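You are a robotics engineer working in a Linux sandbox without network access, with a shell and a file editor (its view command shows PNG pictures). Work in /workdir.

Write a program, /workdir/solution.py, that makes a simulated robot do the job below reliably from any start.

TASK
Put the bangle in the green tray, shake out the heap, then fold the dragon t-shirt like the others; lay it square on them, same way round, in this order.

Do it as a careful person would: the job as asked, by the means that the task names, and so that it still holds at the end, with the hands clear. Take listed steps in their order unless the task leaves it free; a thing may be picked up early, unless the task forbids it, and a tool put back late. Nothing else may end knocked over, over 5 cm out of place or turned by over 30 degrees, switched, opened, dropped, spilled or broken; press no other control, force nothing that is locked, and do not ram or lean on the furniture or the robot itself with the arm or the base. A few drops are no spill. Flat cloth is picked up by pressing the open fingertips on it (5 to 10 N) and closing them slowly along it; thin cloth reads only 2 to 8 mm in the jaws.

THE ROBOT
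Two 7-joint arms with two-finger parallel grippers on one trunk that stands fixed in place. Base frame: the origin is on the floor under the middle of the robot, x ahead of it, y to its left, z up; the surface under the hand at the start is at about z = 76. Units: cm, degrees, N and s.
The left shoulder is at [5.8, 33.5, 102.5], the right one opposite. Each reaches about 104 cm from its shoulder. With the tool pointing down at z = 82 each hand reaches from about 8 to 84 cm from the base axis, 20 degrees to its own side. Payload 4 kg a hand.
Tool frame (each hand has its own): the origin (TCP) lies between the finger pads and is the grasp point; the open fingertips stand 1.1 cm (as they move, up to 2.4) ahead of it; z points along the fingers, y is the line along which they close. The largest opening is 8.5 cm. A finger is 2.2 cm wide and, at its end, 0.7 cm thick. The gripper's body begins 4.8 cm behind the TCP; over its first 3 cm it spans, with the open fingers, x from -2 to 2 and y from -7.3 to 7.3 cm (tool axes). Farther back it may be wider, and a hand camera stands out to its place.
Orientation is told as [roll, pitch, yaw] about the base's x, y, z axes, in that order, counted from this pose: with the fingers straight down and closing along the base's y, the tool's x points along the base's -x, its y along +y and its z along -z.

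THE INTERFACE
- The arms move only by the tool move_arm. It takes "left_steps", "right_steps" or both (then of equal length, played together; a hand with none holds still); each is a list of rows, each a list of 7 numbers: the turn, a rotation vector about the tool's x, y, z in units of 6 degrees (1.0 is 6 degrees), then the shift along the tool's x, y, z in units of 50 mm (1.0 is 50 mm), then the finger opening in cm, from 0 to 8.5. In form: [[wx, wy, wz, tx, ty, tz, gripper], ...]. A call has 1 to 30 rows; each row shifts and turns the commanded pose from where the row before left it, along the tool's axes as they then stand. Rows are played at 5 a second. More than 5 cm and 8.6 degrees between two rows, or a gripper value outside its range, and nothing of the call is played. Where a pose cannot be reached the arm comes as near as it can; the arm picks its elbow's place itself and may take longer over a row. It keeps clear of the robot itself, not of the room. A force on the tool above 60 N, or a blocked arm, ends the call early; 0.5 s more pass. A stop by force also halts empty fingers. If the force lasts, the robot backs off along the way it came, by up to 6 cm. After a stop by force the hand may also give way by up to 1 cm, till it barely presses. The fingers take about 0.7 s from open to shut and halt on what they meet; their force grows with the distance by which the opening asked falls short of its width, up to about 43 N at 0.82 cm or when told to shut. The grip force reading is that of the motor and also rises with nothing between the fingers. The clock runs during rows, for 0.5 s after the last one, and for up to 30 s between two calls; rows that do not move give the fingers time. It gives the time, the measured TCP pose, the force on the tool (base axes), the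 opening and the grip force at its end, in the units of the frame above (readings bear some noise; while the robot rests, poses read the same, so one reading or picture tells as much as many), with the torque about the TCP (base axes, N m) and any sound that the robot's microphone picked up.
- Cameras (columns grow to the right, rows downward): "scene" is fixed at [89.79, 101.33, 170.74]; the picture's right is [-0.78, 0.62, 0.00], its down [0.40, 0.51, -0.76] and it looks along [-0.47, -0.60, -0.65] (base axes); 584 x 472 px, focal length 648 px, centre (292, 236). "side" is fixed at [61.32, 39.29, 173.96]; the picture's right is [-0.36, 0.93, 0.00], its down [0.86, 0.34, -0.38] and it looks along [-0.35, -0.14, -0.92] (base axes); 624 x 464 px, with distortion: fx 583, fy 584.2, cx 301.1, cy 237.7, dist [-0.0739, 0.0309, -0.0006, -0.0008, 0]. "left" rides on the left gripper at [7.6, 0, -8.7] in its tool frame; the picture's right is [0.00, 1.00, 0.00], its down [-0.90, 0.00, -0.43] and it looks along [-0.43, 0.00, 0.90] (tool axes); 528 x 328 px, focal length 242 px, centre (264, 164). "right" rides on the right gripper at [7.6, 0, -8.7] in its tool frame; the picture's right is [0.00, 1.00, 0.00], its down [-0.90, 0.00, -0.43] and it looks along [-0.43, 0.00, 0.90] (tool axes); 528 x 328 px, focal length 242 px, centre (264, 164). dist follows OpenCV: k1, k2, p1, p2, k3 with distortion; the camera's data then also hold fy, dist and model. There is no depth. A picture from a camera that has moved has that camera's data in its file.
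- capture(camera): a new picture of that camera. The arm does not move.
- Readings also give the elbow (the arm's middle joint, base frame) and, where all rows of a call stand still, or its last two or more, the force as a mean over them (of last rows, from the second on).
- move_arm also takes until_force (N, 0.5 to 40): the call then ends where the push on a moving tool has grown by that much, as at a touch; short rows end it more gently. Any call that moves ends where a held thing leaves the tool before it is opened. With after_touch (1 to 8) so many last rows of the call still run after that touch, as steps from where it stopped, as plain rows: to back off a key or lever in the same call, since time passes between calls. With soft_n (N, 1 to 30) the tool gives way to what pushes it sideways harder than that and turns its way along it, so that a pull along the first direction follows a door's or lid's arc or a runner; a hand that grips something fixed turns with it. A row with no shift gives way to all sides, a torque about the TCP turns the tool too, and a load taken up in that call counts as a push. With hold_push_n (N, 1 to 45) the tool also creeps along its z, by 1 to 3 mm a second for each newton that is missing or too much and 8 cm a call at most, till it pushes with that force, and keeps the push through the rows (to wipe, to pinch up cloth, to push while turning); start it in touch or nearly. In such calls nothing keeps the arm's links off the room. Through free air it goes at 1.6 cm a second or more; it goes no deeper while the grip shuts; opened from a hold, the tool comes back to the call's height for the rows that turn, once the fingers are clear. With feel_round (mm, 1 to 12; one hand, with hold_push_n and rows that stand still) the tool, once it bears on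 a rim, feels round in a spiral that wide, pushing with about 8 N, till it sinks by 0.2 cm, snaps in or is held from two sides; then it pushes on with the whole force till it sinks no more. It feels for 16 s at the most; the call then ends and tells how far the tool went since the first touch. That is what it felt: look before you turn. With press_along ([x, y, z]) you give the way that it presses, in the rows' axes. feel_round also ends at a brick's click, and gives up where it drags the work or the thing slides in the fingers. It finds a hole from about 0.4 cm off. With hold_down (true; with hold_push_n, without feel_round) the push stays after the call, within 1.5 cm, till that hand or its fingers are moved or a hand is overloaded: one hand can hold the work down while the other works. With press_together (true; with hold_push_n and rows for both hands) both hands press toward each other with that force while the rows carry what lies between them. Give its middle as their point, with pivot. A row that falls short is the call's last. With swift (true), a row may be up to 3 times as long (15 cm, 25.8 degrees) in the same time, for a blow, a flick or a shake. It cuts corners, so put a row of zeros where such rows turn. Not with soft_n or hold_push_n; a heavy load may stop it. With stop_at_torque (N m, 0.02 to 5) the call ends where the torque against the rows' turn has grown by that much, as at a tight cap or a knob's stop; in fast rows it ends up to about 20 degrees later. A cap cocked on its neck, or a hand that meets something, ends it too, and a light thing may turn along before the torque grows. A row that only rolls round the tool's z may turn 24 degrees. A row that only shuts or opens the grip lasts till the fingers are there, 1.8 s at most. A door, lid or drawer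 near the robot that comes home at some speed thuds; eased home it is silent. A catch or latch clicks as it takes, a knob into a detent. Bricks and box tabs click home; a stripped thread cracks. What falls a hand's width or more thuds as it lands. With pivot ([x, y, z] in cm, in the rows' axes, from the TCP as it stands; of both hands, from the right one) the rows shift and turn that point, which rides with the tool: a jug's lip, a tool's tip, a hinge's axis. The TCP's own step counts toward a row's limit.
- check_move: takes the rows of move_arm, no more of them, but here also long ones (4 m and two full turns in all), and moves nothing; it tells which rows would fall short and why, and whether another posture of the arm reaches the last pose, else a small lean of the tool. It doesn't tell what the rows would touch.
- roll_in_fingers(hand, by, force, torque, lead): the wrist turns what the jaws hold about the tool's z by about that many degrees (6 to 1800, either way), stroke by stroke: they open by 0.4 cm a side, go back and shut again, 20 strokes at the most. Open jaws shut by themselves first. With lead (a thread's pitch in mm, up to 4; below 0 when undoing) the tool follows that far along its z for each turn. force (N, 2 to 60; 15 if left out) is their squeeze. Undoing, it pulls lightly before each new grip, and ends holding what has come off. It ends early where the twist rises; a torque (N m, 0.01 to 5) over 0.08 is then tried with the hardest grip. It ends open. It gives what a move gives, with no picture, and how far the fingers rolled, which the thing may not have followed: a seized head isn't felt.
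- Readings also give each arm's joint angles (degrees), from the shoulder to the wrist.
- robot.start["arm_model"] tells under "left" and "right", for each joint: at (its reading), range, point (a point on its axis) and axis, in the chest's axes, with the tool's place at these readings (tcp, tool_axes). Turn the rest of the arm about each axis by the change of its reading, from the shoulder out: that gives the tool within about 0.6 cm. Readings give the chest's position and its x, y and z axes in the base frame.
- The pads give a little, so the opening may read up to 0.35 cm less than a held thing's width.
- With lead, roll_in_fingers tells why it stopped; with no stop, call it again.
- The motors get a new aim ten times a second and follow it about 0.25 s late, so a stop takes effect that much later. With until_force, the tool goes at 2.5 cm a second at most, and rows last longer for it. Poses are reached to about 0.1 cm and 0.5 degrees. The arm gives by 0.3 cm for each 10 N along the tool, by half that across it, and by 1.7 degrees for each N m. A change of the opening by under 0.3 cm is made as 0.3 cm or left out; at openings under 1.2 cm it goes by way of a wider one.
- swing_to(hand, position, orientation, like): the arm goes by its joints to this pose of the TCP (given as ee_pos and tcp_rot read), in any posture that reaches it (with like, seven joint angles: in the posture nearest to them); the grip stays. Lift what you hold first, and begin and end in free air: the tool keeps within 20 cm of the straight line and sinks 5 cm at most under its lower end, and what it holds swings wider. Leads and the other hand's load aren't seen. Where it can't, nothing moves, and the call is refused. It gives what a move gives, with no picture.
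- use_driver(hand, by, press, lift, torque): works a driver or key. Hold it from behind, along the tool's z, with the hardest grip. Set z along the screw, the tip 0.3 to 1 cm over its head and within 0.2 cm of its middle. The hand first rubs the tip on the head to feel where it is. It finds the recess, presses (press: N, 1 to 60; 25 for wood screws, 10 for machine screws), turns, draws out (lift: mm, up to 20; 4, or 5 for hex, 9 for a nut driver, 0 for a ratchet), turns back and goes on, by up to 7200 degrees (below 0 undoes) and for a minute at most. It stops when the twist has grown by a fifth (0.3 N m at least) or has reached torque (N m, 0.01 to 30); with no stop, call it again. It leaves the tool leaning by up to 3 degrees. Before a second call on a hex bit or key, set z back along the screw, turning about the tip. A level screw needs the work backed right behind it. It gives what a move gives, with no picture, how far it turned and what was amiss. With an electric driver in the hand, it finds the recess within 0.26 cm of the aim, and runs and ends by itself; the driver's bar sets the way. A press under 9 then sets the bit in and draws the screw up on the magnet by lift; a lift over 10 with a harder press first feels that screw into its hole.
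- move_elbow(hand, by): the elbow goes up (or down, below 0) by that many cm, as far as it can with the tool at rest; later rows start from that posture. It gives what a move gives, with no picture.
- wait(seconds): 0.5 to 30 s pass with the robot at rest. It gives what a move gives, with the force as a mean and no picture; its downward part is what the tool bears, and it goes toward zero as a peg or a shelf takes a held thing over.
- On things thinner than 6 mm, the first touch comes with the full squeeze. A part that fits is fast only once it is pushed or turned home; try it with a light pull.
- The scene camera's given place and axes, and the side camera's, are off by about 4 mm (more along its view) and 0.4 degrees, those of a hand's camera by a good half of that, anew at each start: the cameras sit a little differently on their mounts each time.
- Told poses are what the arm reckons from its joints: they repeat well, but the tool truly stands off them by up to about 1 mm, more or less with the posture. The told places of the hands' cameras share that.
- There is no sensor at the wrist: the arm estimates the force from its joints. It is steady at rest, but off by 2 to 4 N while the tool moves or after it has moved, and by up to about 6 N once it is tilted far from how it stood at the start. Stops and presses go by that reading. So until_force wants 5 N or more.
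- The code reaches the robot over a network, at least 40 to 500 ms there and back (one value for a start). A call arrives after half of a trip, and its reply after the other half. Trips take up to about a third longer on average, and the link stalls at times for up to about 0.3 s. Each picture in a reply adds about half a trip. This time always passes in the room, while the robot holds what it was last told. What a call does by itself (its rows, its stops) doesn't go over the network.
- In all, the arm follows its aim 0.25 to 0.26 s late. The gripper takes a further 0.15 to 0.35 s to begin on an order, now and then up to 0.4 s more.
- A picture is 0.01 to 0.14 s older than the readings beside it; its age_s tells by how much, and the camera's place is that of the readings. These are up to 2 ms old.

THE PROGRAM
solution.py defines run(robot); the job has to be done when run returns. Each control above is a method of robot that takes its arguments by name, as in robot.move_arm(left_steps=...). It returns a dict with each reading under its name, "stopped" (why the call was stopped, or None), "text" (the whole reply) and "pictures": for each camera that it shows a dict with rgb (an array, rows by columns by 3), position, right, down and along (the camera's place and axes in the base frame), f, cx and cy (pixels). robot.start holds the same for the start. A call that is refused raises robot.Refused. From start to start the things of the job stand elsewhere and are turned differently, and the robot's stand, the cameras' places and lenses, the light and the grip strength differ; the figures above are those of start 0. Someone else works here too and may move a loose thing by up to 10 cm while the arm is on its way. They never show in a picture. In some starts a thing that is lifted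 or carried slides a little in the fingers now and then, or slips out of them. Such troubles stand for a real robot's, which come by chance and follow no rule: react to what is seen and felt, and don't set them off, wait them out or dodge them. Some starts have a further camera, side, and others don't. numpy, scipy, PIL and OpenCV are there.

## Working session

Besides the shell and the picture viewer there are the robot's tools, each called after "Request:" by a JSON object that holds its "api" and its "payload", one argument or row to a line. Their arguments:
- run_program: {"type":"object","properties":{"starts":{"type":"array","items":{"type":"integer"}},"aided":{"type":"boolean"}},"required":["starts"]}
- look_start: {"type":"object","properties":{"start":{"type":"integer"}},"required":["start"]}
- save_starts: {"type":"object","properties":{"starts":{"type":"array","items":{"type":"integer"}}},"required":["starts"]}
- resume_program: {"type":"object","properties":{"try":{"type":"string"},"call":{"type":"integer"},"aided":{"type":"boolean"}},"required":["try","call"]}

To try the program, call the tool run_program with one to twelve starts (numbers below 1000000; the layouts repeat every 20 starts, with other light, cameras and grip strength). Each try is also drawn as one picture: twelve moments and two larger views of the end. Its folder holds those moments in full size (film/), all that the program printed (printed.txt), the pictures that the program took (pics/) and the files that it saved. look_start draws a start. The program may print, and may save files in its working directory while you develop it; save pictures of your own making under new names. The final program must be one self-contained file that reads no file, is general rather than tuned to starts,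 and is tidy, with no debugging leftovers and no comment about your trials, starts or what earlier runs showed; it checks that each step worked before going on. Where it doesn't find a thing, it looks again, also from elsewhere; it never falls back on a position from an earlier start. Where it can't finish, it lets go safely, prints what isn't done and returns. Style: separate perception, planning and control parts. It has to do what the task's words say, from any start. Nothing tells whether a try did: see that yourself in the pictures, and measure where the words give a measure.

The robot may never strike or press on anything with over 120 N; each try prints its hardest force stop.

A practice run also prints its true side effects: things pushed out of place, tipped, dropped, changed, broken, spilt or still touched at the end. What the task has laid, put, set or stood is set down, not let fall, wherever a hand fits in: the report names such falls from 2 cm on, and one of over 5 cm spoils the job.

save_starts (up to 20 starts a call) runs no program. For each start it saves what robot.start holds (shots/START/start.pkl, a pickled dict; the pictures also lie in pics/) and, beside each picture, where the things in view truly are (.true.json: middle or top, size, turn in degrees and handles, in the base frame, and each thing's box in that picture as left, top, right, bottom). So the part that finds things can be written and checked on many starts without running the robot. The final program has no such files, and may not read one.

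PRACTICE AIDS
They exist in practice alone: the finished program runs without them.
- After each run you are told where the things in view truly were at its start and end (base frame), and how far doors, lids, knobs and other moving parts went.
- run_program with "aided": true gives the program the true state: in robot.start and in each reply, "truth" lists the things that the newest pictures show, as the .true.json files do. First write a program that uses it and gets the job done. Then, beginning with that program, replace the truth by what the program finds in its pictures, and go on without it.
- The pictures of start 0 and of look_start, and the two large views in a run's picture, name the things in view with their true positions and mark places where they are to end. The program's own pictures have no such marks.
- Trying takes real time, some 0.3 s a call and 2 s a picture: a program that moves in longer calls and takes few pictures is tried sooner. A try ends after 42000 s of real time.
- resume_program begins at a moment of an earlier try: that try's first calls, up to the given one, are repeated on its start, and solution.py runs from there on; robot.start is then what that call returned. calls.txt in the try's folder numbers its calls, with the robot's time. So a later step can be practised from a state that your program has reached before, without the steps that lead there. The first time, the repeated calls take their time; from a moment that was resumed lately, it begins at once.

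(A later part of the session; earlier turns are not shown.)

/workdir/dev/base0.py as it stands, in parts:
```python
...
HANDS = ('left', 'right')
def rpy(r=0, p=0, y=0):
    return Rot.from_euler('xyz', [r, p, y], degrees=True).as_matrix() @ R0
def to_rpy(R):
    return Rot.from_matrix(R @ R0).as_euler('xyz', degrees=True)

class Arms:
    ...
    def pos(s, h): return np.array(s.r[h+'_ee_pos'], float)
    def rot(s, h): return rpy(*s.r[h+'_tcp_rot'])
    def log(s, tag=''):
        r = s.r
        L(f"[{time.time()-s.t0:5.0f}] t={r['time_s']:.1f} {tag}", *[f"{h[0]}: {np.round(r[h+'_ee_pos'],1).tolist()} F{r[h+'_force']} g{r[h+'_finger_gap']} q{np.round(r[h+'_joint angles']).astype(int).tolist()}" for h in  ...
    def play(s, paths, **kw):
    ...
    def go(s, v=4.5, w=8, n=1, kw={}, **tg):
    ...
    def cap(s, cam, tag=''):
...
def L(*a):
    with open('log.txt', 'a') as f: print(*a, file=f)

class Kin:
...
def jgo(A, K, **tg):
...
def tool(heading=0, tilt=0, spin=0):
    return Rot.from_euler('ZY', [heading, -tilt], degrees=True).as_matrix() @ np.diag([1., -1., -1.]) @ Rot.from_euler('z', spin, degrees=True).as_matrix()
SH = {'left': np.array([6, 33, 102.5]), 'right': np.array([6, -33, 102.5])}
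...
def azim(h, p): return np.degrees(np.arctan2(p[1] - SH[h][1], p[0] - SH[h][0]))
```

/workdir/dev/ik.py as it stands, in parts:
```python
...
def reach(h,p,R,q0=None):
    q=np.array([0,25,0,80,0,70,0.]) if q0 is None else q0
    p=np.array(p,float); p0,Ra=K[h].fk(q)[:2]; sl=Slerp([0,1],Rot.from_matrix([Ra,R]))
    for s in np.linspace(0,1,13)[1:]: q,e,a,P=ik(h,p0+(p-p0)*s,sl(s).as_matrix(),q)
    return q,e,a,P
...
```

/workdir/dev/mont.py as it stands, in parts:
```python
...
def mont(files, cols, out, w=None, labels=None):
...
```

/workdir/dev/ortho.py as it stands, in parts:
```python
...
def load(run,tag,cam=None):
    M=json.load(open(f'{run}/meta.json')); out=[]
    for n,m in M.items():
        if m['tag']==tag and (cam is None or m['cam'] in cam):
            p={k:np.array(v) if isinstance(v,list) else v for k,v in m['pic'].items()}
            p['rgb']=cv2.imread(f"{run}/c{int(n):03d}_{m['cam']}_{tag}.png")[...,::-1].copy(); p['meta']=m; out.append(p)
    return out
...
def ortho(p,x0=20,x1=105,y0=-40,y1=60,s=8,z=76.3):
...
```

```bash
cd /workdir; cat dev/e3.py; cat dev/ik.py; cat dev/mock.py; cat dev/ortho.py; cat dev/mont.py
```

```text
def tipoff(g): return 2.4 - 5.7 * (1 - np.sqrt(1 - ((g / 2 - .63) / 5.7) ** 2))
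def natural(h, p):
    r = np.linalg.norm((np.array(p) - SH[h])[:2]); t = np.radians(np.arange(0, 131))
    wr, wz = r - 31 * np.sin(t), p[2] - 102.5 + 31 * np.cos(t); d = np.hypot(wr, wz)
    fore = np.arctan2(wr, wz) + np.arccos(np.clip((d * d + 31.4 ** 2 - 42.1 ** 2) / (2 * d * 31.4), -1, 1))
    ok = (d < 71.5) & (np.pi - t - fore < np.radians(102))
    return int(np.argmax(ok)) if ok.any() else int(np.argmin(d))
def run(robot):
    A = Arms(robot)
    K = {h: Kin(robot.start['arm_model'][h], np.array(robot.start['chest position'])) for h in HANDS}
    T = A.T
    key = round(robot.start['left_ee_pos'][0], 1)
    V = {47.1: 'Qpf', 44.7: 'Qhb', 47.3: 'Qpb', 45.0: 'Qhf', 45.7: 'Ppf', 46.7: 'Phb', 40.1: 'Qhf', 40.9: 'Qpb', 42.5: 'Phf', 49.5: 'Qpf', 38.3: 'Qhb', 44.2: 'Ppb'}[key]
    print(V)
    S = lambda: T['dragon t-shirt']
    oc = lambda: np.array(S()['own_corners'])
    def heading(h):
        R = A.rot(h); y = R[:, 1]; return np.degrees(np.arctan2(y[0], -y[1]))
    def wrap(a): return (a + 180) % 360 - 180
    def line(v=4.6, hd={}, g={}, kw={}, **tg):
        """polyline with natural tilt"""
        dense = {}
        for h, pts in tg.items():
            pts = np.array([A.pos(h)] + list(np.array(pts, float).reshape(-1, 3))); u = np.linspace(0, len(pts) - 1, 61)
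            P = np.stack([np.interp(u, range(len(pts)), pts[:, i]) for i in range(3)], 1)
            o0 = wrap(heading(h) - azim(h, P[0])); o1 = wrap(hd[h] - azim(h, P[-1])) if h in hd else 0
            t0 = np.degrees(np.arccos(np.clip(-A.rot(h)[2, 2], -1, 1))); tl = np.array([natural(h, p) for p in P], float)
            tl = np.convolve(np.r_[[tl[0]] * 3, tl, [tl[-1]] * 3], np.ones(7) / 7, 'valid'); tl[-1] = natural(h, P[-1]); f = u / u[-1]
            tl += (t0 - tl[0]) * (1 - f)
            Rs = Rot.from_euler('ZY', np.c_[[azim(h, p) for p in P] + o0 + (o1 - o0) * f, -tl], degrees=True) * Rot.from_matrix(np.diag([1., -1, -1]))
            Rs = Rot.concatenate([Rot.from_matrix(A.rot(h)), Rs[1:]])
            dense[h] = P, Rs
        c = np.max([np.maximum(np.linalg.norm(np.diff(P, axis=0), axis=1) / v, np.degrees((R[:-1].inv() * R[1:]).magnitude()) / (8.3 if v < 5 else 18)) for P, R in dense.values()], 0) + 1e-6
        c = np.r_[0, np.cumsum(c)]; n = int(np.ceil(c[-1])); us = np.interp(np.linspace(0, c[-1], n + 1)[1:], c, range(61))
        paths = {}
        for h, (P, R) in dense.items():
            Q = Slerp(range(61), R)(us).as_matrix()
            paths[h] = [(np.array([np.interp(u, range(61), P[:, i]) for i in range(3)]), q, g.get(h, A.g[h])) for u, q in zip(us, Q)]
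        return A.play(paths, **({'swift': True} if v > 5 else {}), **kw)
    def pinch(again=False, **tg):
        hd = {}
        for h, (p, a) in tg.items():
            hd[h] = azim(h, p) + (a - azim(h, p) + 90) % 180 - 90
        G = 6
        line(hd=hd, g={h: G for h in tg}, v=8, **{h: [p[0], p[1], 90] for h, (p, a) in tg.items()})
        for h in tg: A.cap(h, 'above')
        z = 76 + tipoff(G)
        line(hd=hd, **{h: [p[0], p[1], z + .5] for h, (p, a) in tg.items()})
        gs = [G, 5, 4, 3, 2, 1.2, 0, 0]
        if (V[1] == 'h') != again:
            A.play({h: [(np.array([p[0], p[1], z]), A.rot(h), g) for g in [G] + gs] for h, (p, a) in tg.items()}, hold_push_n=7)
        else:
            A.play({h: [(np.array([p[0] + .02 * (k % 2), p[1], 76 + tipoff(gs[max(k - 1, 0)]) - .2]), A.rot(h), g) for k, g in enumerate(gs)] for h, (p, a) in tg.items()})
        for h in tg: A.cap(h, 'shut')
        print('pinch', V[1], again, [A.r[h + '_finger_gap'] for h in tg])
        if not again and any(A.r[h + '_finger_gap'] < .06 for h in tg): pinch(True, **tg)
    def shake(*hs):
        A.play({h: [(A.pos(h) + [0, 0, dz], A.rot(h), 0) for dz in (-10, -10, 0, 0, -10, -10, 0, 0)] for h in hs}, swift=True)
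    def look(tag):
        jgo(A, K, left=[15, 30, 0, 12, 0, 114, 0], right=[-5, 22, 0, 45, 0, 100, 0]); A.cap('left', tag); A.cap('scene', tag); A.cap('side', tag)
    jgo(A, K, left=[15, 30, 0, 12, 0, 114, 0], right=[0, 30, 0, 20, 0, 114, 0]); A.cap('left', 'survey'); A.cap('right', 'survey')
    R = tool()
    for _ in range(3):
        b = np.array(T['bangle']['centre']); t = np.array(T['bangle tray']['top'])
        A.go(left=([b[0], b[1]+3.35, 90], R, 4)); A.cap('left', 'bangle')
        b = np.array(T['bangle']['centre'])
        A.go(left=([b[0], b[1]+3.35, 78.8], R, 4), v=3); A.go(left=(None, None, 0))
        A.go(left=([b[0], b[1]+3.35, 82.3], R, 0), v=3); A.cap('left', 'held'); A.cap('scene')
        if A.r['left_finger_gap'] > .3: break
    t = np.array(T['bangle tray']['top'])
    A.go(left=([t[0], t[1]+3.35, 82.3], R, 0), v=3); A.go(left=([t[0], t[1]+3.35, 79.4], R, 0), v=1)
    A.go(left=(None, None, 1.8)); A.go(left=([t[0], t[1]+3.35, 92], R), v=3)
    L('touch calibration')
    for g in (8.5, 6, 4, 1.5):
        A.go(left=([70, 45, 80], R, g)); A.go(left=([70, 45, 76.5], R, g), v=.15, kw=dict(until_force=6)); A.go(left=([70, 45, 80], R, g))
    look('heap')
    c = np.array(S()['centre']); xe = max(T['bangle']['centre'][0] - 14, 22)
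    HP = {'right': np.array([56, 16, 174.]), 'left': np.array([66, 4, 174.])}
    WATCH = {'left': [-10, 10, 0, 75, 0, 60, 0], 'right': [-10, 10, 0, 75, 0, 60, 0]}
    def hang(h):
        o = OT[h]; p = A.pos(h); po = A.pos(o); w = np.array([54, 8 + 44 * SG[o], 118.])
        if A.g[o] == 0:
            line(v=7, **{h: [58, 6 + SG[h] * 18, 120], o: [58, 6 + SG[o] * 18, 118]}); A.go(**{o: (None, None, 8.5)}); p = A.pos(h); po = A.pos(o)
        line(v=7, g={o: 8.5}, hd={o: -SG[o] * 30}, **{h: [[p[0], p[1], p[2] + 22], HP[h]], o: [(po + w) / 2, w]})
        shake(h)
        A.go(**{o: (None, tool(-SG[o] * 55, 70))}, kw=dict(swift=True), w=12)
        A.cap(o, 'hang'); A.cap('scene', 'hang')
        k = int(np.argmin(oc()[:, 2])); return k, np.linalg.norm(oc() - A.pos(h), axis=1)
    def lay(h, ell, run):
        d = (SH[h] - HP[h]) * [1, 1, 0]; d /= np.linalg.norm(d); o = OT[h]
        if h == 'right': d = np.array([0., -1, 0])
        else: d = np.array([-.2, .98, 0])
        a = HP[h].copy(); a[2] = min(174, 76 + ell + 4); b = a + d * run; b[2] = a[2] - run * .75
        line(**{h: [a, b] if a[2] < 170 else [b]}); A.cap(o, 'tail'); A.cap('scene', 'tail'); A.cap('side', 'tail')
        return d
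    def inward(k, r=2.5):
        p = oc()[k]; d = (np.array(S()['centre']) - p)[:2]; d /= np.linalg.norm(d)
        return p[:2] + r * d, np.degrees(np.arctan2(d[1], d[0]))
    def spread(dist, tag, z=165):
        ym = 8
        P = lambda h, x, z, dist=dist: [x, ym + SG[h] * dist / 2, z]
        line(v=6, **{h: [P(h, 55, max(115, A.pos(h)[2]), dist * .75), P(h, 60, z, dist - 3)] for h in HANDS})
        shake(*HANDS)
        A.go(**{h: (A.pos(h) + [0, SG[h] * 4, 0],) for h in HANDS}, v=.5, kw=dict(until_force=5))
        dist = A.pos('left')[1] - A.pos('right')[1] - 1; L('dist', dist)
        A.cap('scene', tag + 'air'); A.cap('side', tag + 'air'); A.cap('left', tag + 'air')
        ell = z - oc()[:, 2].min()
        if V[2] == 'f':
            line(**{h: [P(h, 48, 76 + ell + 2, dist), P(h, 42, 76 + ell * .75, dist), P(h, 62, 76 + ell * .42, dist), P(h, 80, 86, dist), P(h, 93, 80.5, dist)] for h in HANDS})
        else:
            line(**{h: [P(h, 84, 76 + ell + 2, dist), P(h, 60, 76 + ell * .55, dist), P(h, 42, 90, dist), P(h, 33, 80.5, dist)] for h in HANDS})
        A.go(left=(None, None, 5), right=(None, None, 5))
        line(v=7, g={h: 8.5 for h in HANDS}, **{h: A.pos(h) + [0, 0, 15] for h in HANDS})
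        look(tag)
    if V[0] == 'P':
        line(v=7, left=[54, 55, 120]); pinch(right=inward(0, 2)); k, D = hang('right'); lay('right', D[k], 30)
        p = A.pos('right'); line(right=[p[0], p[1] - 22, 100]); A.cap('left', 'long'); A.cap('side', 'long'); A.cap('scene', 'long')
        pinch(left=inward(1, 1.5)); spread(max(D[1], 40), 'hem')
    else:
        line(v=7, right=[c[0], c[1], 96], left=[54, 55, 120]); line(right=[c[0], c[1], 86.5]); A.go(right=(None, None, 0)); A.cap('right', 'top')
        k, D = hang('right'); d = lay('right', D[k], 28)
        pinch(left=(oc()[k][:2] + 2.5 * d[:2], np.degrees(np.arctan2(d[1], d[0]))))
        k1 = k; k, D = hang('left'); d = lay('left', D[k], 30)
        pinch(right=(oc()[k][:2] + 2.5 * d[:2], np.degrees(np.arctan2(d[1], d[0]))))
        L('holding', k1, k, D); print('holding', k1, k, D.round())
        spread(D[k] - 4, 'diag', 150)
    A.r = robot.wait(seconds=3); A.log('wait'); A.r = robot.wait(seconds=2); A.log('wait')
import sys; sys.path.insert(0,'/workdir/dev')
from base0 import *
d=pickle.load(open('/workdir/shots/0/start.pkl','rb'))
K={h:Kin(d['arm_model'][h],np.array(d['chest position'])) for h in HANDS}
def ik(h,p,R,q,it=40):
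    k=K[h]; q=np.array(q,float); mid=(k.lo+k.hi)/2; half=(k.hi-k.lo)/2
    for i in range(it):
        t,Rt,P,Ax=k.fk(q)
        e=np.r_[p-t,20*Rot.from_matrix(R@Rt.T).as_rotvec()]
        if i>3 and np.linalg.norm(e)<0.03: break
        J=np.vstack([np.cross(Ax,t-P).T,20*Ax.T])
        u=(q-mid)/half; g=-0.05*u**7; g[2]-=0.02*u[2]
        w=np.ones(7)
        for _ in range(3):
            Jw=J*w; Pi=Jw.T@np.linalg.inv(Jw@Jw.T+0.5*np.eye(6))
            dq=w*(Pi@e+(np.eye(7)-Pi@Jw)@g); dq=np.degrees(dq); dq*=min(1,10/np.abs(dq).max())
            bad=((q+dq>k.hi)&(q>=k.hi-1e-6))|((q+dq<k.lo)&(q<=k.lo+1e-6))
            if not bad.any(): break
            w[bad]=0
        q=np.clip(q+dq,k.lo,k.hi)
    t,Rt,P,Ax=k.fk(q)
    return q,np.linalg.norm(p-t),np.degrees(Rot.from_matrix(R@Rt.T).magnitude()),P
def reach(h,p,R,q0=None):
    q=np.array([0,25,0,80,0,70,0.]) if q0 is None else q0
    p=np.array(p,float); p0,Ra=K[h].fk(q)[:2]; sl=Slerp([0,1],Rot.from_matrix([Ra,R]))
    for s in np.linspace(0,1,13)[1:]: q,e,a,P=ik(h,p0+(p-p0)*s,sl(s).as_matrix(),q)
    return q,e,a,P
if __name__=='__main__':
    np.set_printoptions(precision=0,suppress=True)
    def show(h,p,*a):
        q,e,an,P=reach(h,p,tool(*a)); print(h,p,np.round(a),q,'%.1f %.1f'%(e,an),'elbow',P[3])
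    for z,t in((100,0),(120,28),(140,56),(160,84),(168,90),(175,105),(180,115),(185,130)):
        for h in HANDS: show(h,[52,8,z],azim(h,[52,8]),t)
    for z in (86,95,110,125):
        for dy in (0,20,35):
            show('left',[52-dy*.35,8+dy,z],-70,80); show('right',[52-dy*.35,8-dy,z],70,80)
"""kinematic dry run: no cloth, catches code errors and unreachable rows"""
import sys,os,copy; sys.path.insert(0,'/workdir/dev')
from ik import *
class Mock:
    class Refused(Exception): pass
    def __init__(s,n):
        s.start=pickle.load(open(f'/workdir/shots/{n}/start.pkl','rb'))
        s.start['truth']=json.load(open(f'/workdir/shots/{n}/pics/000_scene.true.json'))['things']
        s.q={h:np.array(s.start[h+'_joint angles']) for h in HANDS}; s.g={h:8.5 for h in HANDS}; s.t=0
    def read(s,txt=''):
        r=dict(stopped=None,text=txt,time_s=s.t,pictures={},truth=s.start['truth'])
        for h in HANDS:
            p,R,P,_=K[h].fk(s.q[h]); r.update({h+'_ee_pos':p.round(2).tolist(),h+'_tcp_rot':to_rpy(R).round(1).tolist(),h+'_force':[0,0,0],h+'_finger_gap':max(s.g[h],.5),h+'_joint angles':s.q[h].round(1).tolist(),h+'_grip_force':0,h+'_elbow':P[3].tolist()})
        return r
    def move_arm(s,left_steps=None,right_steps=None,swift=False,**kw):
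        txt=''
        for h,rows in(('left',left_steps),('right',right_steps)):
            if not rows: continue
            assert len(rows)<=30; n=len(rows)
            p,R=K[h].fk(s.q[h])[:2]; R=Rot.from_matrix(R).as_matrix()
            for r in rows:
                r=np.array(r); m=3 if swift else 1
                assert np.linalg.norm(r[:3])*6<=8.6*m and np.linalg.norm(r[3:6])<=m and 0<=r[6]<=8.5,r
                p=p+R@r[3:6]*5; R=R@Rot.from_rotvec(r[:3]*6,degrees=True).as_matrix(); s.g[h]=r[6]
                s.q[h],e,a,_=ik(h,p,R,s.q[h])
                if e>.5 or a>2: txt=f'{h} SHORT {e:.1f} {a:.1f} at {p.round()}'
        s.t+=n*.2+.7
        if txt: print(txt)
        return s.read(txt)
    def wait(s,seconds): s.t+=seconds; return s.read()
    def capture(s,camera): s.t+=.3; return dict(pictures={camera:s.start['pictures'][camera]},truth=s.start['truth'],stopped=None,text='')
if __name__=='__main__':
    os.makedirs('/workdir/tmp/mock',exist_ok=True); os.chdir('/workdir/tmp/mock'); sys.path.insert(0,'/workdir'); import solution
    for n in sys.argv[1:]:
        if os.path.exists('log.txt'): os.remove('log.txt')
        m=Mock(int(n)); solution.run(m); print(n,'t',m.t)
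import cv2,numpy as np,json,glob,sys
sys.path.insert(0,'/workdir/dev'); from mont import mont
def load(run,tag,cam=None):
    M=json.load(open(f'{run}/meta.json')); out=[]
    for n,m in M.items():
        if m['tag']==tag and (cam is None or m['cam'] in cam):
            p={k:np.array(v) if isinstance(v,list) else v for k,v in m['pic'].items()}
            p['rgb']=cv2.imread(f"{run}/c{int(n):03d}_{m['cam']}_{tag}.png")[...,::-1].copy(); p['meta']=m; out.append(p)
    return out
def proj(p,X):
    d=np.asarray(X,float)-p['position']; z=d@p['along']; x=d@p['right']/z; y=d@p['down']/z
    if 'dist' in p:
        k1,k2,p1,p2,k3=p['dist']; r=x*x+y*y; s=1+k1*r+k2*r*r
        x,y=x*s+2*p1*x*y+p2*(r+2*x*x),y*s+p1*(r+2*y*y)+2*p2*x*y
    return np.stack([p['cx']+p['f']*x,p['cy']+p.get('fy',p['f'])*y],-1)
def ortho(p,x0=20,x1=105,y0=-40,y1=60,s=8,z=76.3):
    X,Y=np.meshgrid(x1-np.arange((x1-x0)*s)/s,y1-np.arange((y1-y0)*s)/s,indexing='ij')
    uv=proj(p,np.stack([X,Y,X*0+z],-1)).astype(np.float32)
    im=cv2.remap(p['rgb'][...,::-1],uv[...,0],uv[...,1],cv2.INTER_CUBIC)
    for x in range(x0,x1,10):
        for y in range(y0,y1,10): cv2.circle(im,((y1-y)*s,(x1-x)*s),1,(255,0,0),-1)
    for t in p['meta'].get('truth') or []:
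        if 'own_corners' in t:
            for k,c in enumerate(t['own_corners']+[t['neck']]):
                q=(int((y1-c[1])*s),int((x1-c[0])*s)); cv2.circle(im,q,3,(0,160,0),-1); cv2.putText(im,str(k),q,0,.6,(200,0,0),2)
    return im
import cv2, numpy as np, sys
def mont(files, cols, out, w=None, labels=None):
    ims=[cv2.imread(f) if isinstance(f,str) else f for f in files]
    if w: ims=[cv2.resize(i,(w,int(i.shape[0]*w/i.shape[1])),interpolation=cv2.INTER_AREA) for i in ims]
    H=max(i.shape[0] for i in ims); W=max(i.shape[1] for i in ims)
    rows=(len(ims)+cols-1)//cols
    M=np.zeros((rows*H,cols*W,3),np.uint8)
    for k,i in enumerate(ims):
        r,c=divmod(k,cols); i=i.copy()
        if i.ndim==2: i=cv2.cvtColor(i,cv2.COLOR_GRAY2BGR)
        if labels: cv2.putText(i,str(labels[k]),(4,18),0,0.55,(0,0,0),3); cv2.putText(i,str(labels[k]),(4,18),0,0.55,(0,255,255),1)
        M[r*H:r*H+i.shape[0],c*W:c*W+i.shape[1]]=i
    cv2.imwrite(out,M)
if __name__=='__main__':
    out=sys.argv[1]; cols=int(sys.argv[2]); w=int(sys.argv[3]); fs=sys.argv[4:]
    mont(fs,cols,out,w or None,['/'.join(f.split('/')[-3:]) for f in fs])
```

```bash
cd /workdir; ls runs/004_start1 | head -60; python3 - <<'E'
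import json
t=json.load(open('shots/1/pics/000_scene.true.json'))
for x in t['things']: print(x)
E
python3 - <<'E'
import sys; sys.path.insert(0,'dev')
from ortho import *
ims=[];lab=[]
for s in (0,1,2,3,5,6,7,10,11,14,16,19):
    try:
        p=load(f'runs/004_start{s}','diag',['left']) or load(f'runs/004_start{s}','hem',['left'])
        ims.append(ortho(p[0],x0=20,x1=110,y0=-45,y1=60,s=4)); lab.append(s)
    except Exception as e: print(s,e)
mont(ims,4,'tmp/m.png',None,lab)
E
```

```text
c001_left_survey.png
c002_right_survey.png
c003_left_bangle.png
c004_left_held.png
c005_scene_.png
c006_left_bangle.png
c007_left_held.png
c008_scene_.png
c009_left_heap.png
c010_scene_heap.png
c011_side_heap.png
c012_right_top.png
c013_left_hang.png
c014_scene_hang.png
c015_left_tail.png
c016_scene_tail.png
c017_side_tail.png
c018_left_above.png
c019_left_shut.png
c020_right_hang.png
c021_scene_hang.png
c022_right_tail.png
c023_scene_tail.png
c024_side_tail.png
c025_right_above.png
c026_right_shut.png
c027_scene_diagair.png
c028_side_diagair.png
c029_left_diagair.png
c030_left_diag.png
c031_scene_diag.png
c032_side_diag.png
calls.txt
film
film.png
log.txt
meta.json
pics
printed.txt
solution.py
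{'name': 'bangle', 'centre': [39.7, 31.4, 77.1], 'size': [7.4, 7.4, 2.2], 'yaw': -147.0, 'tilt': 0, 'foot_top_z': [76.0, 78.2], 'box': [336, 316, 383, 356]}
{'name': 'bangle tray', 'top': [42.3, 47.5, 76.5], 'size': [10.7, 10.7], 'yaw': -78.0}
{'name': 'dragon t-shirt', 'centre': [44.7, -1.3, 80.3], 'corners': [[55.0, 8.1, 76.6], [41.6, 11.5, 78.2], [38.4, -12.1, 84.2], [51.7, -14.5, 76.8]], 'top_z': 90.1, 'own_corners': [[51.8, -10.5, 76.2], [49.4, -4.5, 76.1], [54.8, 7.0, 77.1], [52.4, -1.7, 76.1]], 'lies_open': 0.13, 'neck': [42.1, 5.9, 78.3], 'box': [40, 291, 249, 432]}
{'name': 'green tray', 'centre': [42.3, 47.5, 77.2], 'size': [12.5, 12.5, 2.4], 'yaw': -78.0, 'tilt': 0, 'foot_top_z': [76.0, 78.4], 'box': [414, 305, 518, 377]}
```

View /workdir/tmp/m.png

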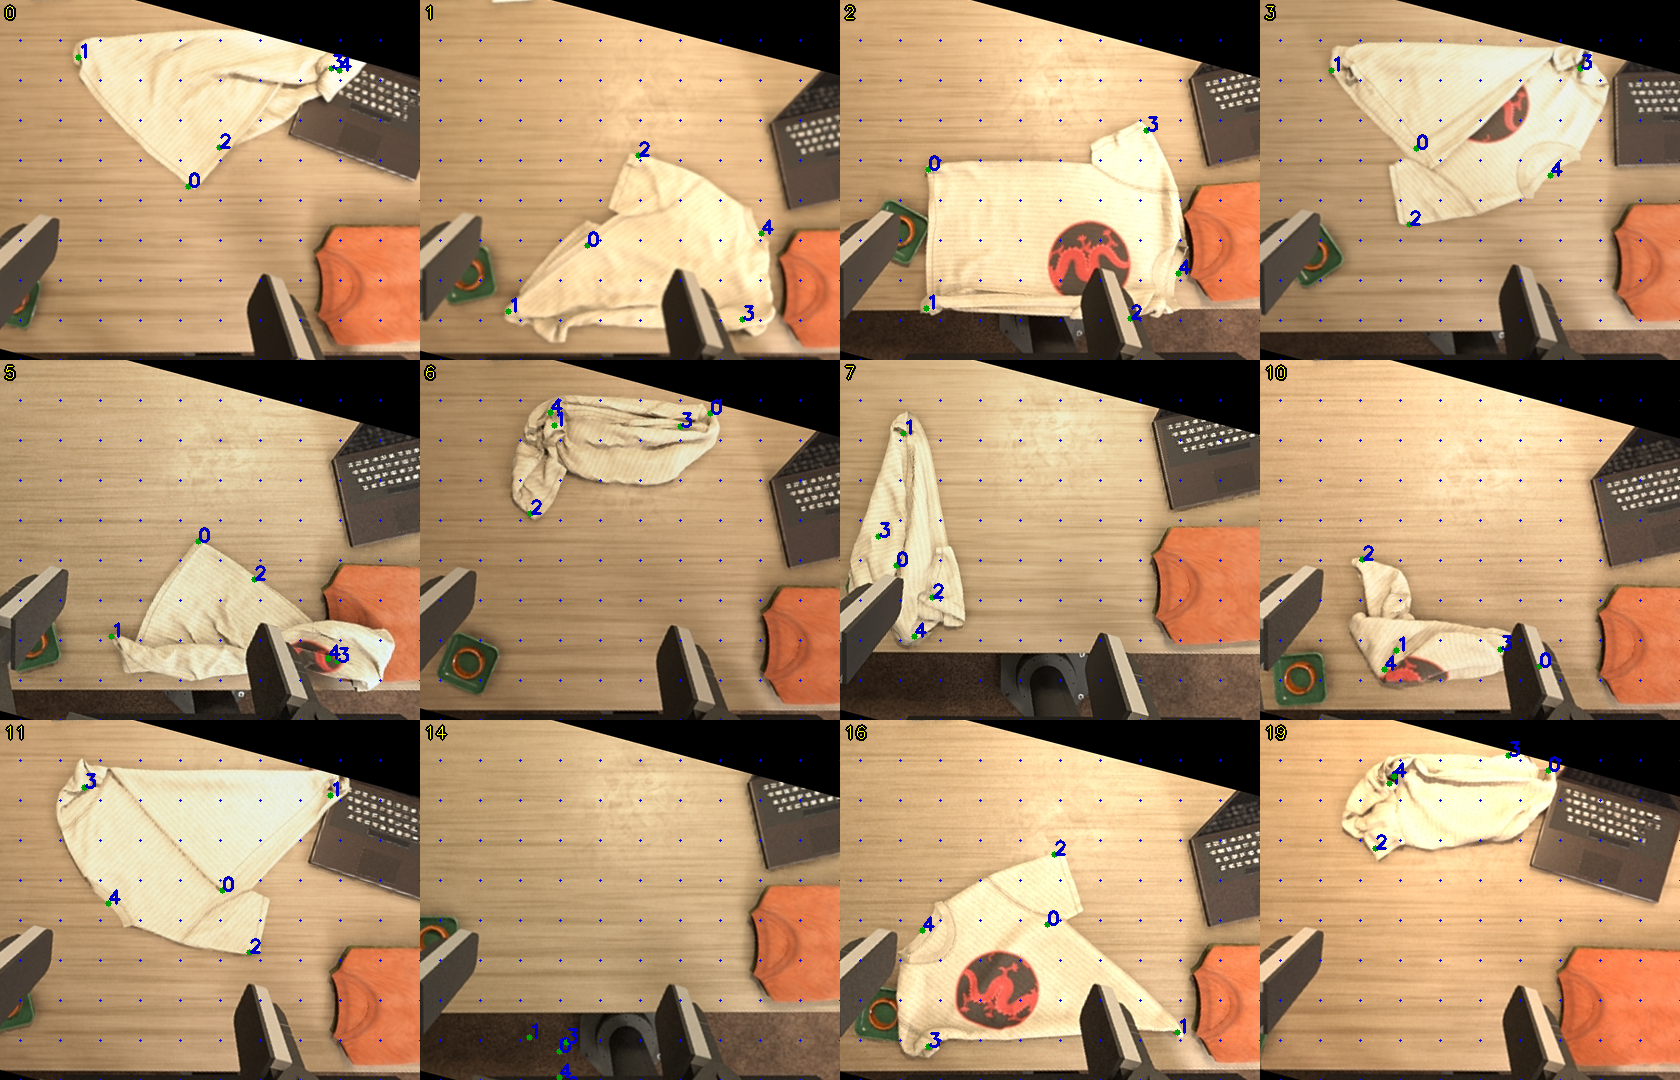

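View /workdir/start0/pics/000_scene.png

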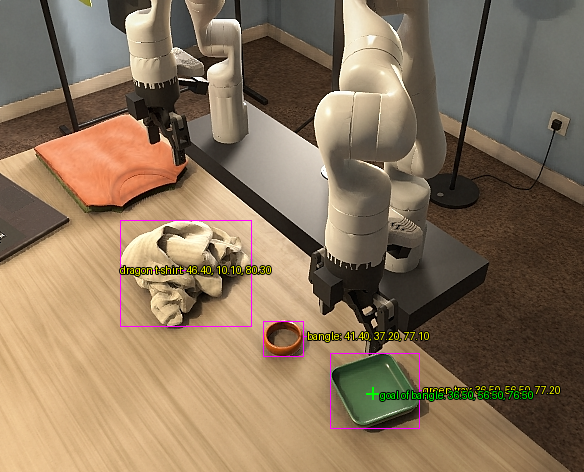

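```bash
cd /workdir; python3 - <<'E'
import sys; sys.path.insert(0,'dev')
from base0 import *
np.set_printoptions(precision=2,suppress=True,linewidth=200)
for n in range(20):
    d=pickle.load(open(f'shots/{n}/start.pkl','rb'))
    o=[]
    for h in HANDS:
        p=d['pictures'][h]; R=rpy(*d[h+'_tcp_rot'])
        o+=[R.T@(np.array(p['position'])-d[h+'_ee_pos']),R.T@np.array(p['along']),p['rgb'].shape[:2],round(p['f']),'dist' in p]
    print(n,*o,d['chest position'])
print(p.keys())
E
grep -h holding runs/004_*/log.txt; grep -il tray runs/004_*/printed.txt; cat runs/004_start2/calls.txt | head -70
```

```text
0 [ 7.5  -0.02 -8.76] [-0.43  0.    0.9 ] (328, 528) 242 False [ 7.47 -0.01 -8.67] [-0.43  0.    0.9 ] (328, 528) 242 False [0.01, -0.01, 102.49]
1 [ 7.59 -0.07 -8.77] [-0.43 -0.    0.9 ] (328, 528) 242 False [ 7.56 -0.12 -8.66] [-0.43  0.    0.9 ] (328, 528) 242 False [-0.01, 0.01, 102.47]
2 [ 7.67 -0.03 -8.74] [-0.43  0.    0.9 ] (328, 528) 242 False [ 7.66 -0.08 -8.69] [-0.43  0.    0.9 ] (328, 528) 242 False [-0.01, 0.01, 102.48]
3 [ 7.52 -0.14 -8.72] [-0.43  0.    0.9 ] (328, 528) 242 False [ 7.47 -0.09 -8.68] [-0.43 -0.    0.9 ] (328, 528) 242 False [0.02, -0.01, 102.47]
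4 [ 7.64  0.05 -8.74] [-0.43  0.    0.9 ] (328, 528) 242 False [ 7.72  0.01 -8.65] [-0.43  0.    0.9 ] (328, 528) 242 False [0.02, 0.0, 102.48]
5 [ 7.62  0.07 -8.75] [-0.43 -0.    0.9 ] (328, 528) 242 False [ 7.63  0.08 -8.69] [-0.43 -0.    0.9 ] (328, 528) 242 False [0.0, -0.01, 102.48]
6 [ 7.53 -0.09 -8.73] [-0.43 -0.    0.9 ] (328, 528) 242 False [ 7.45 -0.1  -8.67] [-0.43 -0.    0.9 ] (328, 528) 242 False [0.0, -0.0, 102.47]
7 [ 7.61 -0.11 -8.73] [-0.43  0.    0.9 ] (328, 528) 242 False [ 7.55 -0.11 -8.66] [-0.43 -0.    0.9 ] (328, 528) 242 False [-0.02, -0.01, 102.48]
8 [ 7.67  0.02 -8.74] [-0.43 -0.    0.9 ] (328, 528) 242 False [ 7.72 -0.04 -8.68] [-0.43 -0.    0.9 ] (328, 528) 242 False [0.01, 0.02, 102.48]
9 [ 7.54 -0.03 -8.73] [-0.43 -0.    0.9 ] (328, 528) 242 False [ 7.47 -0.   -8.7 ] [-0.43 -0.    0.9 ] (328, 528) 242 False [-0.02, 0.01, 102.48]
10 [ 7.53 -0.08 -8.74] [-0.43 -0.    0.9 ] (328, 528) 242 False [ 7.51 -0.06 -8.67] [-0.43 -0.    0.9 ] (328, 528) 242 False [0.02, -0.01, 102.51]
11 [ 7.64  0.08 -8.75] [-0.43  0.    0.9 ] (328, 528) 242 False [ 7.66  0.06 -8.66] [-0.43  0.    0.9 ] (328, 528) 242 False [0.0, 0.0, 102.48]
12 [ 7.66  0.07 -8.73] [-0.43  0.    0.9 ] (328, 528) 242 False [ 7.71  0.04 -8.67] [-0.43  0.    0.9 ] (328, 528) 242 False [-0.02, 0.0, 102.46]
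13 [ 7.64  0.02 -8.75] [-0.43 -0.    0.9 ] (328, 528) 242 False [ 7.7   0.02 -8.67] [-0.43 -0.    0.9 ] (328, 528) 242 False [0.0, 0.01, 102.48]
14 [ 7.62 -0.04 -8.75] [-0.43 -0.    0.9 ] (328, 528) 242 False [ 7.65 -0.09 -8.65] [-0.43 -0.    0.9 ] (328, 528) 242 False [0.01, 0.02, 102.49]
15 [ 7.67 -0.01 -8.75] [-0.43 -0.    0.9 ] (328, 528) 242 False [ 7.7  -0.03 -8.67] [-0.43 -0.    0.9 ] (328, 528) 242 False [-0.01, 0.01, 102.48]
16 [ 7.49  0.08 -8.75] [-0.43 -0.    0.9 ] (328, 528) 242 False [ 7.55  0.12 -8.67] [-0.43 -0.    0.9 ] (328, 528) 242 False [-0.0, -0.01, 102.5]
17 [ 7.64 -0.02 -8.74] [-0.43  0.    0.9 ] (328, 528) 242 False [ 7.68 -0.08 -8.67] [-0.43  0.    0.9 ] (328, 528) 242 False [-0.01, -0.01, 102.48]
18 [ 7.63  0.03 -8.73] [-0.43 -0.    0.9 ] (328, 528) 242 False [ 7.63  0.02 -8.69] [-0.43 -0.    0.9 ] (328, 528) 242 False [0.0, 0.01, 102.48]
19 [ 7.52 -0.06 -8.74] [-0.43  0.    0.9 ] (328, 528) 242 False [ 7.47 -0.07 -8.66] [-0.43  0.    0.9 ] (328, 528) 242 False [0.0, -0.01, 102.47]
dict_keys(['position', 'right', 'down', 'along', 'f', 'cx', 'cy', 'age_s', 'rgb'])
holding 1 3 [38.76705302  3.34221483 44.28691003 67.94729134]
holding 1 3 [29.04986403  2.26110592 50.04846251 65.47181531]
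holding 3 1 [45.03205747 67.35390263 61.20287738  2.53460056]
holding 3 1 [40.53127805 62.32240769 54.75454776  3.26259099]
holding 1 3 [36.60022678  2.89630799 46.79259129 67.04764425]
holding 1 3 [27.36673528  2.93295073 44.73658682 61.65087347]
holding 1 3 [43.64359632  1.10430974 49.95873797 73.88184824]
holding 1 3 [41.84578951  2.69148658 48.47585069 72.24415617]
1 6.6 s move_arm
2 7.0 s capture
3 7.5 s capture
4 11.2 s move_arm
5 11.5 s capture
6 13.4 s move_arm
7 15.0 s move_arm
8 16.2 s move_arm
9 16.6 s capture
10 17.1 s capture
11 19.5 s move_arm
12 20.9 s move_arm
13 22.3 s move_arm
14 24.2 s move_arm
15 26.0 s move_arm
16 31.2 s move_arm
17 32.3 s move_arm
18 33.8 s move_arm
19 38.2 s move_arm
20 39.2 s move_arm
21 40.8 s move_arm
22 44.7 s move_arm
23 45.8 s move_arm
24 47.4 s move_arm
25 51.0 s move_arm
26 52.1 s move_arm
27 56.1 s move_arm
28 56.4 s capture
29 56.9 s capture
30 57.5 s capture
31 61.0 s move_arm
32 63.2 s move_arm
33 66.3 s move_arm
34 66.6 s capture
35 71.5 s move_arm
36 76.2 s move_arm
37 78.4 s move_arm
38 78.7 s capture
39 79.3 s capture
40 84.1 s move_arm
41 84.4 s capture
42 84.9 s capture
43 85.5 s capture
44 88.0 s move_arm
45 88.3 s capture
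46 90.0 s move_arm
47 93.8 s move_arm
48 94.2 s capture
49 97.5 s move_arm
50 99.5 s move_arm
51 102.7 s move_arm
52 109.4 s move_arm
53 111.7 s move_arm
54 112.0 s capture
55 112.5 s capture
56 117.3 s move_arm
57 117.6 s capture
58 118.2 s capture
59 118.7 s capture
60 121.9 s move_arm
61 122.2 s capture
62 123.8 s move_arm
63 129.7 s move_arm
64 130.0 s capture
65 134.0 s move_arm
66 139.2 s move_arm
67 140.8 s move_arm
68 141.1 s capture
69 141.6 s capture
70 142.1 s capture
```

```bash
cd /workdir; python3 dev/mont.py tmp/m.png 3 528 runs/004_start2/c*_left_held.png runs/004_start2/c*left_diag.png runs/004_start2/c*_right_survey.png runs/004_start2/c*shut.png runs/004_start2/c*left_diagair.png runs/004_start2/c*scene_diagair.png runs/004_start16/c*scene_diagair.png runs/004_start11/c*scene_diagair.png
```

```text
(no output)
```

View /workdir/tmp/m.png

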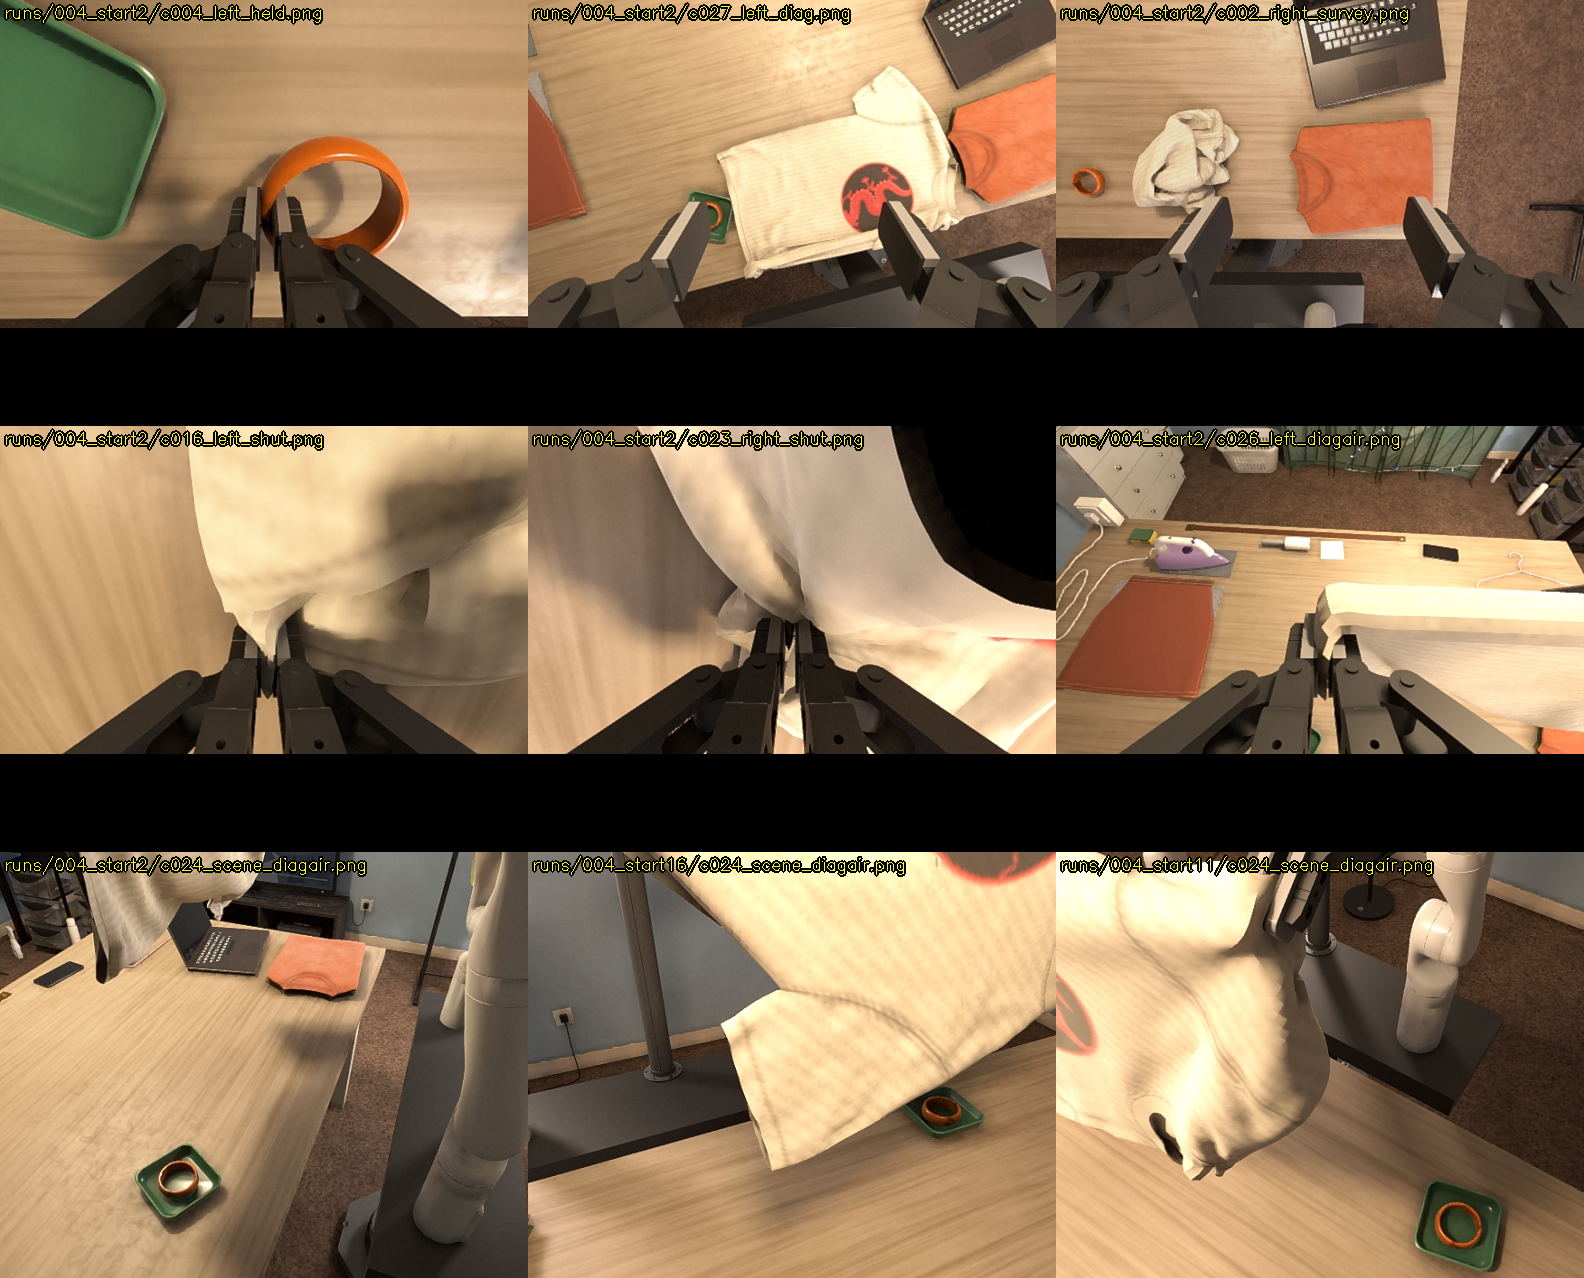

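```bash
cd /workdir
cat > dev/e4.py <<'E'
def natural(h, p):
    r = np.linalg.norm((np.array(p) - SH[h])[:2]); t = np.radians(np.arange(0, 131))
    wr, wz = r - 31 * np.sin(t), p[2] - 102.5 + 31 * np.cos(t); d = np.hypot(wr, wz)
    fore = np.arctan2(wr, wz) + np.arccos(np.clip((d * d + 31.4 ** 2 - 42.1 ** 2) / (2 * d * 31.4), -1, 1))
    ok = (d < 71.5) & (np.pi - t - fore < np.radians(105))
    return int(np.argmax(ok)) if ok.any() else int(np.argmin(d))
def run(robot):
    A = Arms(robot); L('wall', time.time())
    key = int(round(robot.start['left_ee_pos'][0] * 100))
    def campose(c, yaw=0):
        R = tool(yaw, 25.5); return np.array(c) - R @ [7.6, 0, -8.7], R
    LOOK = {'left': campose([58, 33, 146]), 'right': campose([58, -13, 146])}
    for h in HANDS:
        try:
            A.r = robot.swing_to(hand=h, position=LOOK[h][0].tolist(), orientation=to_rpy(LOOK[h][1]).tolist(), like=[0 if h == 'left' else 20, 28, 0, 14, 0, 112, 0]); A.log('swing')
        except robot.Refused as e:
            L('refused', e); print('refused')
            K = {h: Kin(robot.start['arm_model'][h], np.array(robot.start['chest position'])) for h in HANDS}
            jgo(A, K, **{h: [0 if h == 'left' else 20, 28, 0, 14, 0, 112, 0]}); A.go(**{h: LOOK[h]})
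    A.cap('left', 'ref'); A.cap('right', 'ref')
    c = [t for n, t in A.T.items() if 'orange' in n and 'shirt' in n]
    L(list(A.T))
    c = c[0]['centre'] if c else [47, -38]
    A.go(right=campose([c[0] - 6, c[1], 135]), v=12, w=18, kw=dict(swift=True)); A.cap('right', 'pile')
    def line(v=4.6, yaw={}, **tg):
        dense = {}
        for h, pts in tg.items():
            pts = np.array([A.pos(h)] + list(np.array(pts, float).reshape(-1, 3))); u = np.linspace(0, len(pts) - 1, 61)
            P = np.stack([np.interp(u, range(len(pts)), pts[:, i]) for i in range(3)], 1); f = u / u[-1]
            z = A.rot(h)[:, 2]; ax = np.cross([0, 0, -1], z); l0 = ax / (np.linalg.norm(ax) + 1e-9) * np.arccos(np.clip(-z[2], -1, 1))
            x = Rot.from_rotvec(-l0).apply(A.rot(h)[:, 0]); y0 = np.degrees(np.arctan2(x[1], x[0]))
            tl = np.radians([natural(h, p) for p in P]); az = np.radians([azim(h, p) for p in P])
            tl = np.convolve(np.r_[[tl[0]] * 3, tl, [tl[-1]] * 3], np.ones(7) / 7, 'valid'); tl[-1] = np.radians(natural(h, P[-1]))
            ln = np.c_[np.sin(az), -np.cos(az), 0 * az] * tl[:, None]; ln += (l0 - ln[0]) * (1 - f)[:, None]
            dense[h] = P, Rot.from_rotvec(ln) * Rot.from_euler('z', y0 + (yaw.get(h, y0) - y0) * f, degrees=True) * Rot.from_matrix(np.diag([1., -1, -1]))
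        c = np.max([np.maximum(np.linalg.norm(np.diff(P, axis=0), axis=1) / v, np.degrees((R[:-1].inv() * R[1:]).magnitude()) / (8.3 if v < 5 else 18)) for P, R in dense.values()], 0) + 1e-6
        c = np.r_[0, np.cumsum(c)]; n = int(np.ceil(c[-1])); us = np.interp(np.linspace(0, c[-1], n + 1)[1:], c, range(61))
        paths = {}
        for h, (P, R) in dense.items():
            Q = Slerp(range(61), R)(us).as_matrix()
            paths[h] = [(np.array([np.interp(u, range(61), P[:, i]) for i in range(3)]), q, A.g[h]) for u, q in zip(us, Q)]
        L('rows', n, tg)
        return A.play(paths, **({'swift': True} if v > 5 else {}))
    Y = dict(left=90, right=90)
    if key % 4 < 2:
        x = 38 if key % 4 else 28
        line(v=12, yaw=Y, left=[42, 46, 96], right=[42, -12, 96])
        for z in (115, 130, 140): line(left=[x, 46, z], right=[x, -12, z])
        line(left=[[60, 46, 108], [90, 46, 102]], right=[[60, -12, 108], [90, -6, 102]])
        line(left=[98, 46, 128], right=[98, -12, 128])
        line(left=[70, 46, 140], right=[70, -12, 140])
        for d in ([0, 0, 6], [8, 0, 0], [12, 0, 0]):
            L('shake', d); A.play({h: [(A.pos(h) + np.array(d) * k, A.rot(h), 8.5) for k in (-1, -1, 0, 0, -1, -1, 0, 0)] for h in HANDS}, swift=True)
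        for a in (12, 20):
            L('flick', a); P = {}
            for h in HANDS:
                w = A.pos(h) - 31 * A.rot(h)[:, 2]; P[h] = []
                for k in (1, 1, 0, 0, 1, 1, 0, 0):
                    R = Rot.from_euler('y', -a * k, degrees=True).as_matrix() @ A.rot(h); P[h].append((w + 31 * R[:, 2], R, 8.5))
            A.play(P, swift=True)
    elif key % 4 == 2:
        line(v=12, yaw=dict(left=0, right=0), left=[52, 25, 100], right=[76, -5, 100])
        line(left=[52, 17, 100], right=[76, 17, 100]); A.cap('scene', 'side')
        line(left=[50, 10, 122], right=[74, 10, 122])
        line(left=[c[0] - 12, c[1] + 20, 122], right=[c[0] + 12, c[1] + 20, 122])
        line(left=[c[0] - 12, c[1] - 8, 95], right=[c[0] + 12, c[1] - 8, 95])
        line(left=[c[0] - 12, c[1] - 17, 87], right=[c[0] + 12, c[1] - 17, 87]); A.cap('scene', 'pile')
        line(left=[c[0] - 12, c[1] - 19, 117], right=[c[0] + 12, c[1] - 19, 117])
        line(v=9, left=[50, 25, 125], right=[55, -15, 125])
    else:
        line(v=12, yaw=dict(left=0, right=40), left=[76, 45, 100], right=[52, 15, 100])
        line(left=[76, 45, 90], right=[52, 45, 92]); A.cap('scene', 'side')
        line(left=[76, 20, 104], right=[52, 20, 104])
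        line(left=[76, -8, 100], right=[52, -8, 100]); A.cap('scene', 'side')
        line(v=9, left=[50, 25, 125], right=[55, -15, 125])
    A.go(v=12, w=18, kw=dict(swift=True), **LOOK); A.cap('left', 'again'); A.cap('right', 'again'); L('wall', time.time())
E
cat dev/base0.py dev/e4.py > solution.py; python3 - <<'E'
import sys; sys.path.insert(0,'dev')
from ik import *
for h,c in (('left',[58,33,146]),('right',[58,-13,146]),('right',[33,-29,135]),('right',[49,-47,135])):
    R=tool(0,25.5); q,e,a,P=reach(h,np.array(c)-R@[7.6,0,-8.7],R); print(q.round(),e,a, R@[-.43,0,.9])
E
```

```text
[  0.  15.   1.  36.  -0. 103.   0.] 0.000596713896290327 0.0032569436302501502 [-6.51685143e-04  0.00000000e+00 -9.97446528e-01]
[ 29.  27.  -1.  16.  14. 114. -21.] 0.003512624174222176 0.015389530780574267 [-6.51685143e-04  0.00000000e+00 -9.97446528e-01]
[  3. -26.  -6.  94.   1.  86.  -9.] 9.451159052364813e-05 0.0004270444461766983 [-6.51685143e-04  0.00000000e+00 -9.97446528e-01]
[-20.  -1.   8.  78. -12.  81.  27.] 6.337226770105058e-05 0.0003817526898965135 [-6.51685143e-04  0.00000000e+00 -9.97446528e-01]
```

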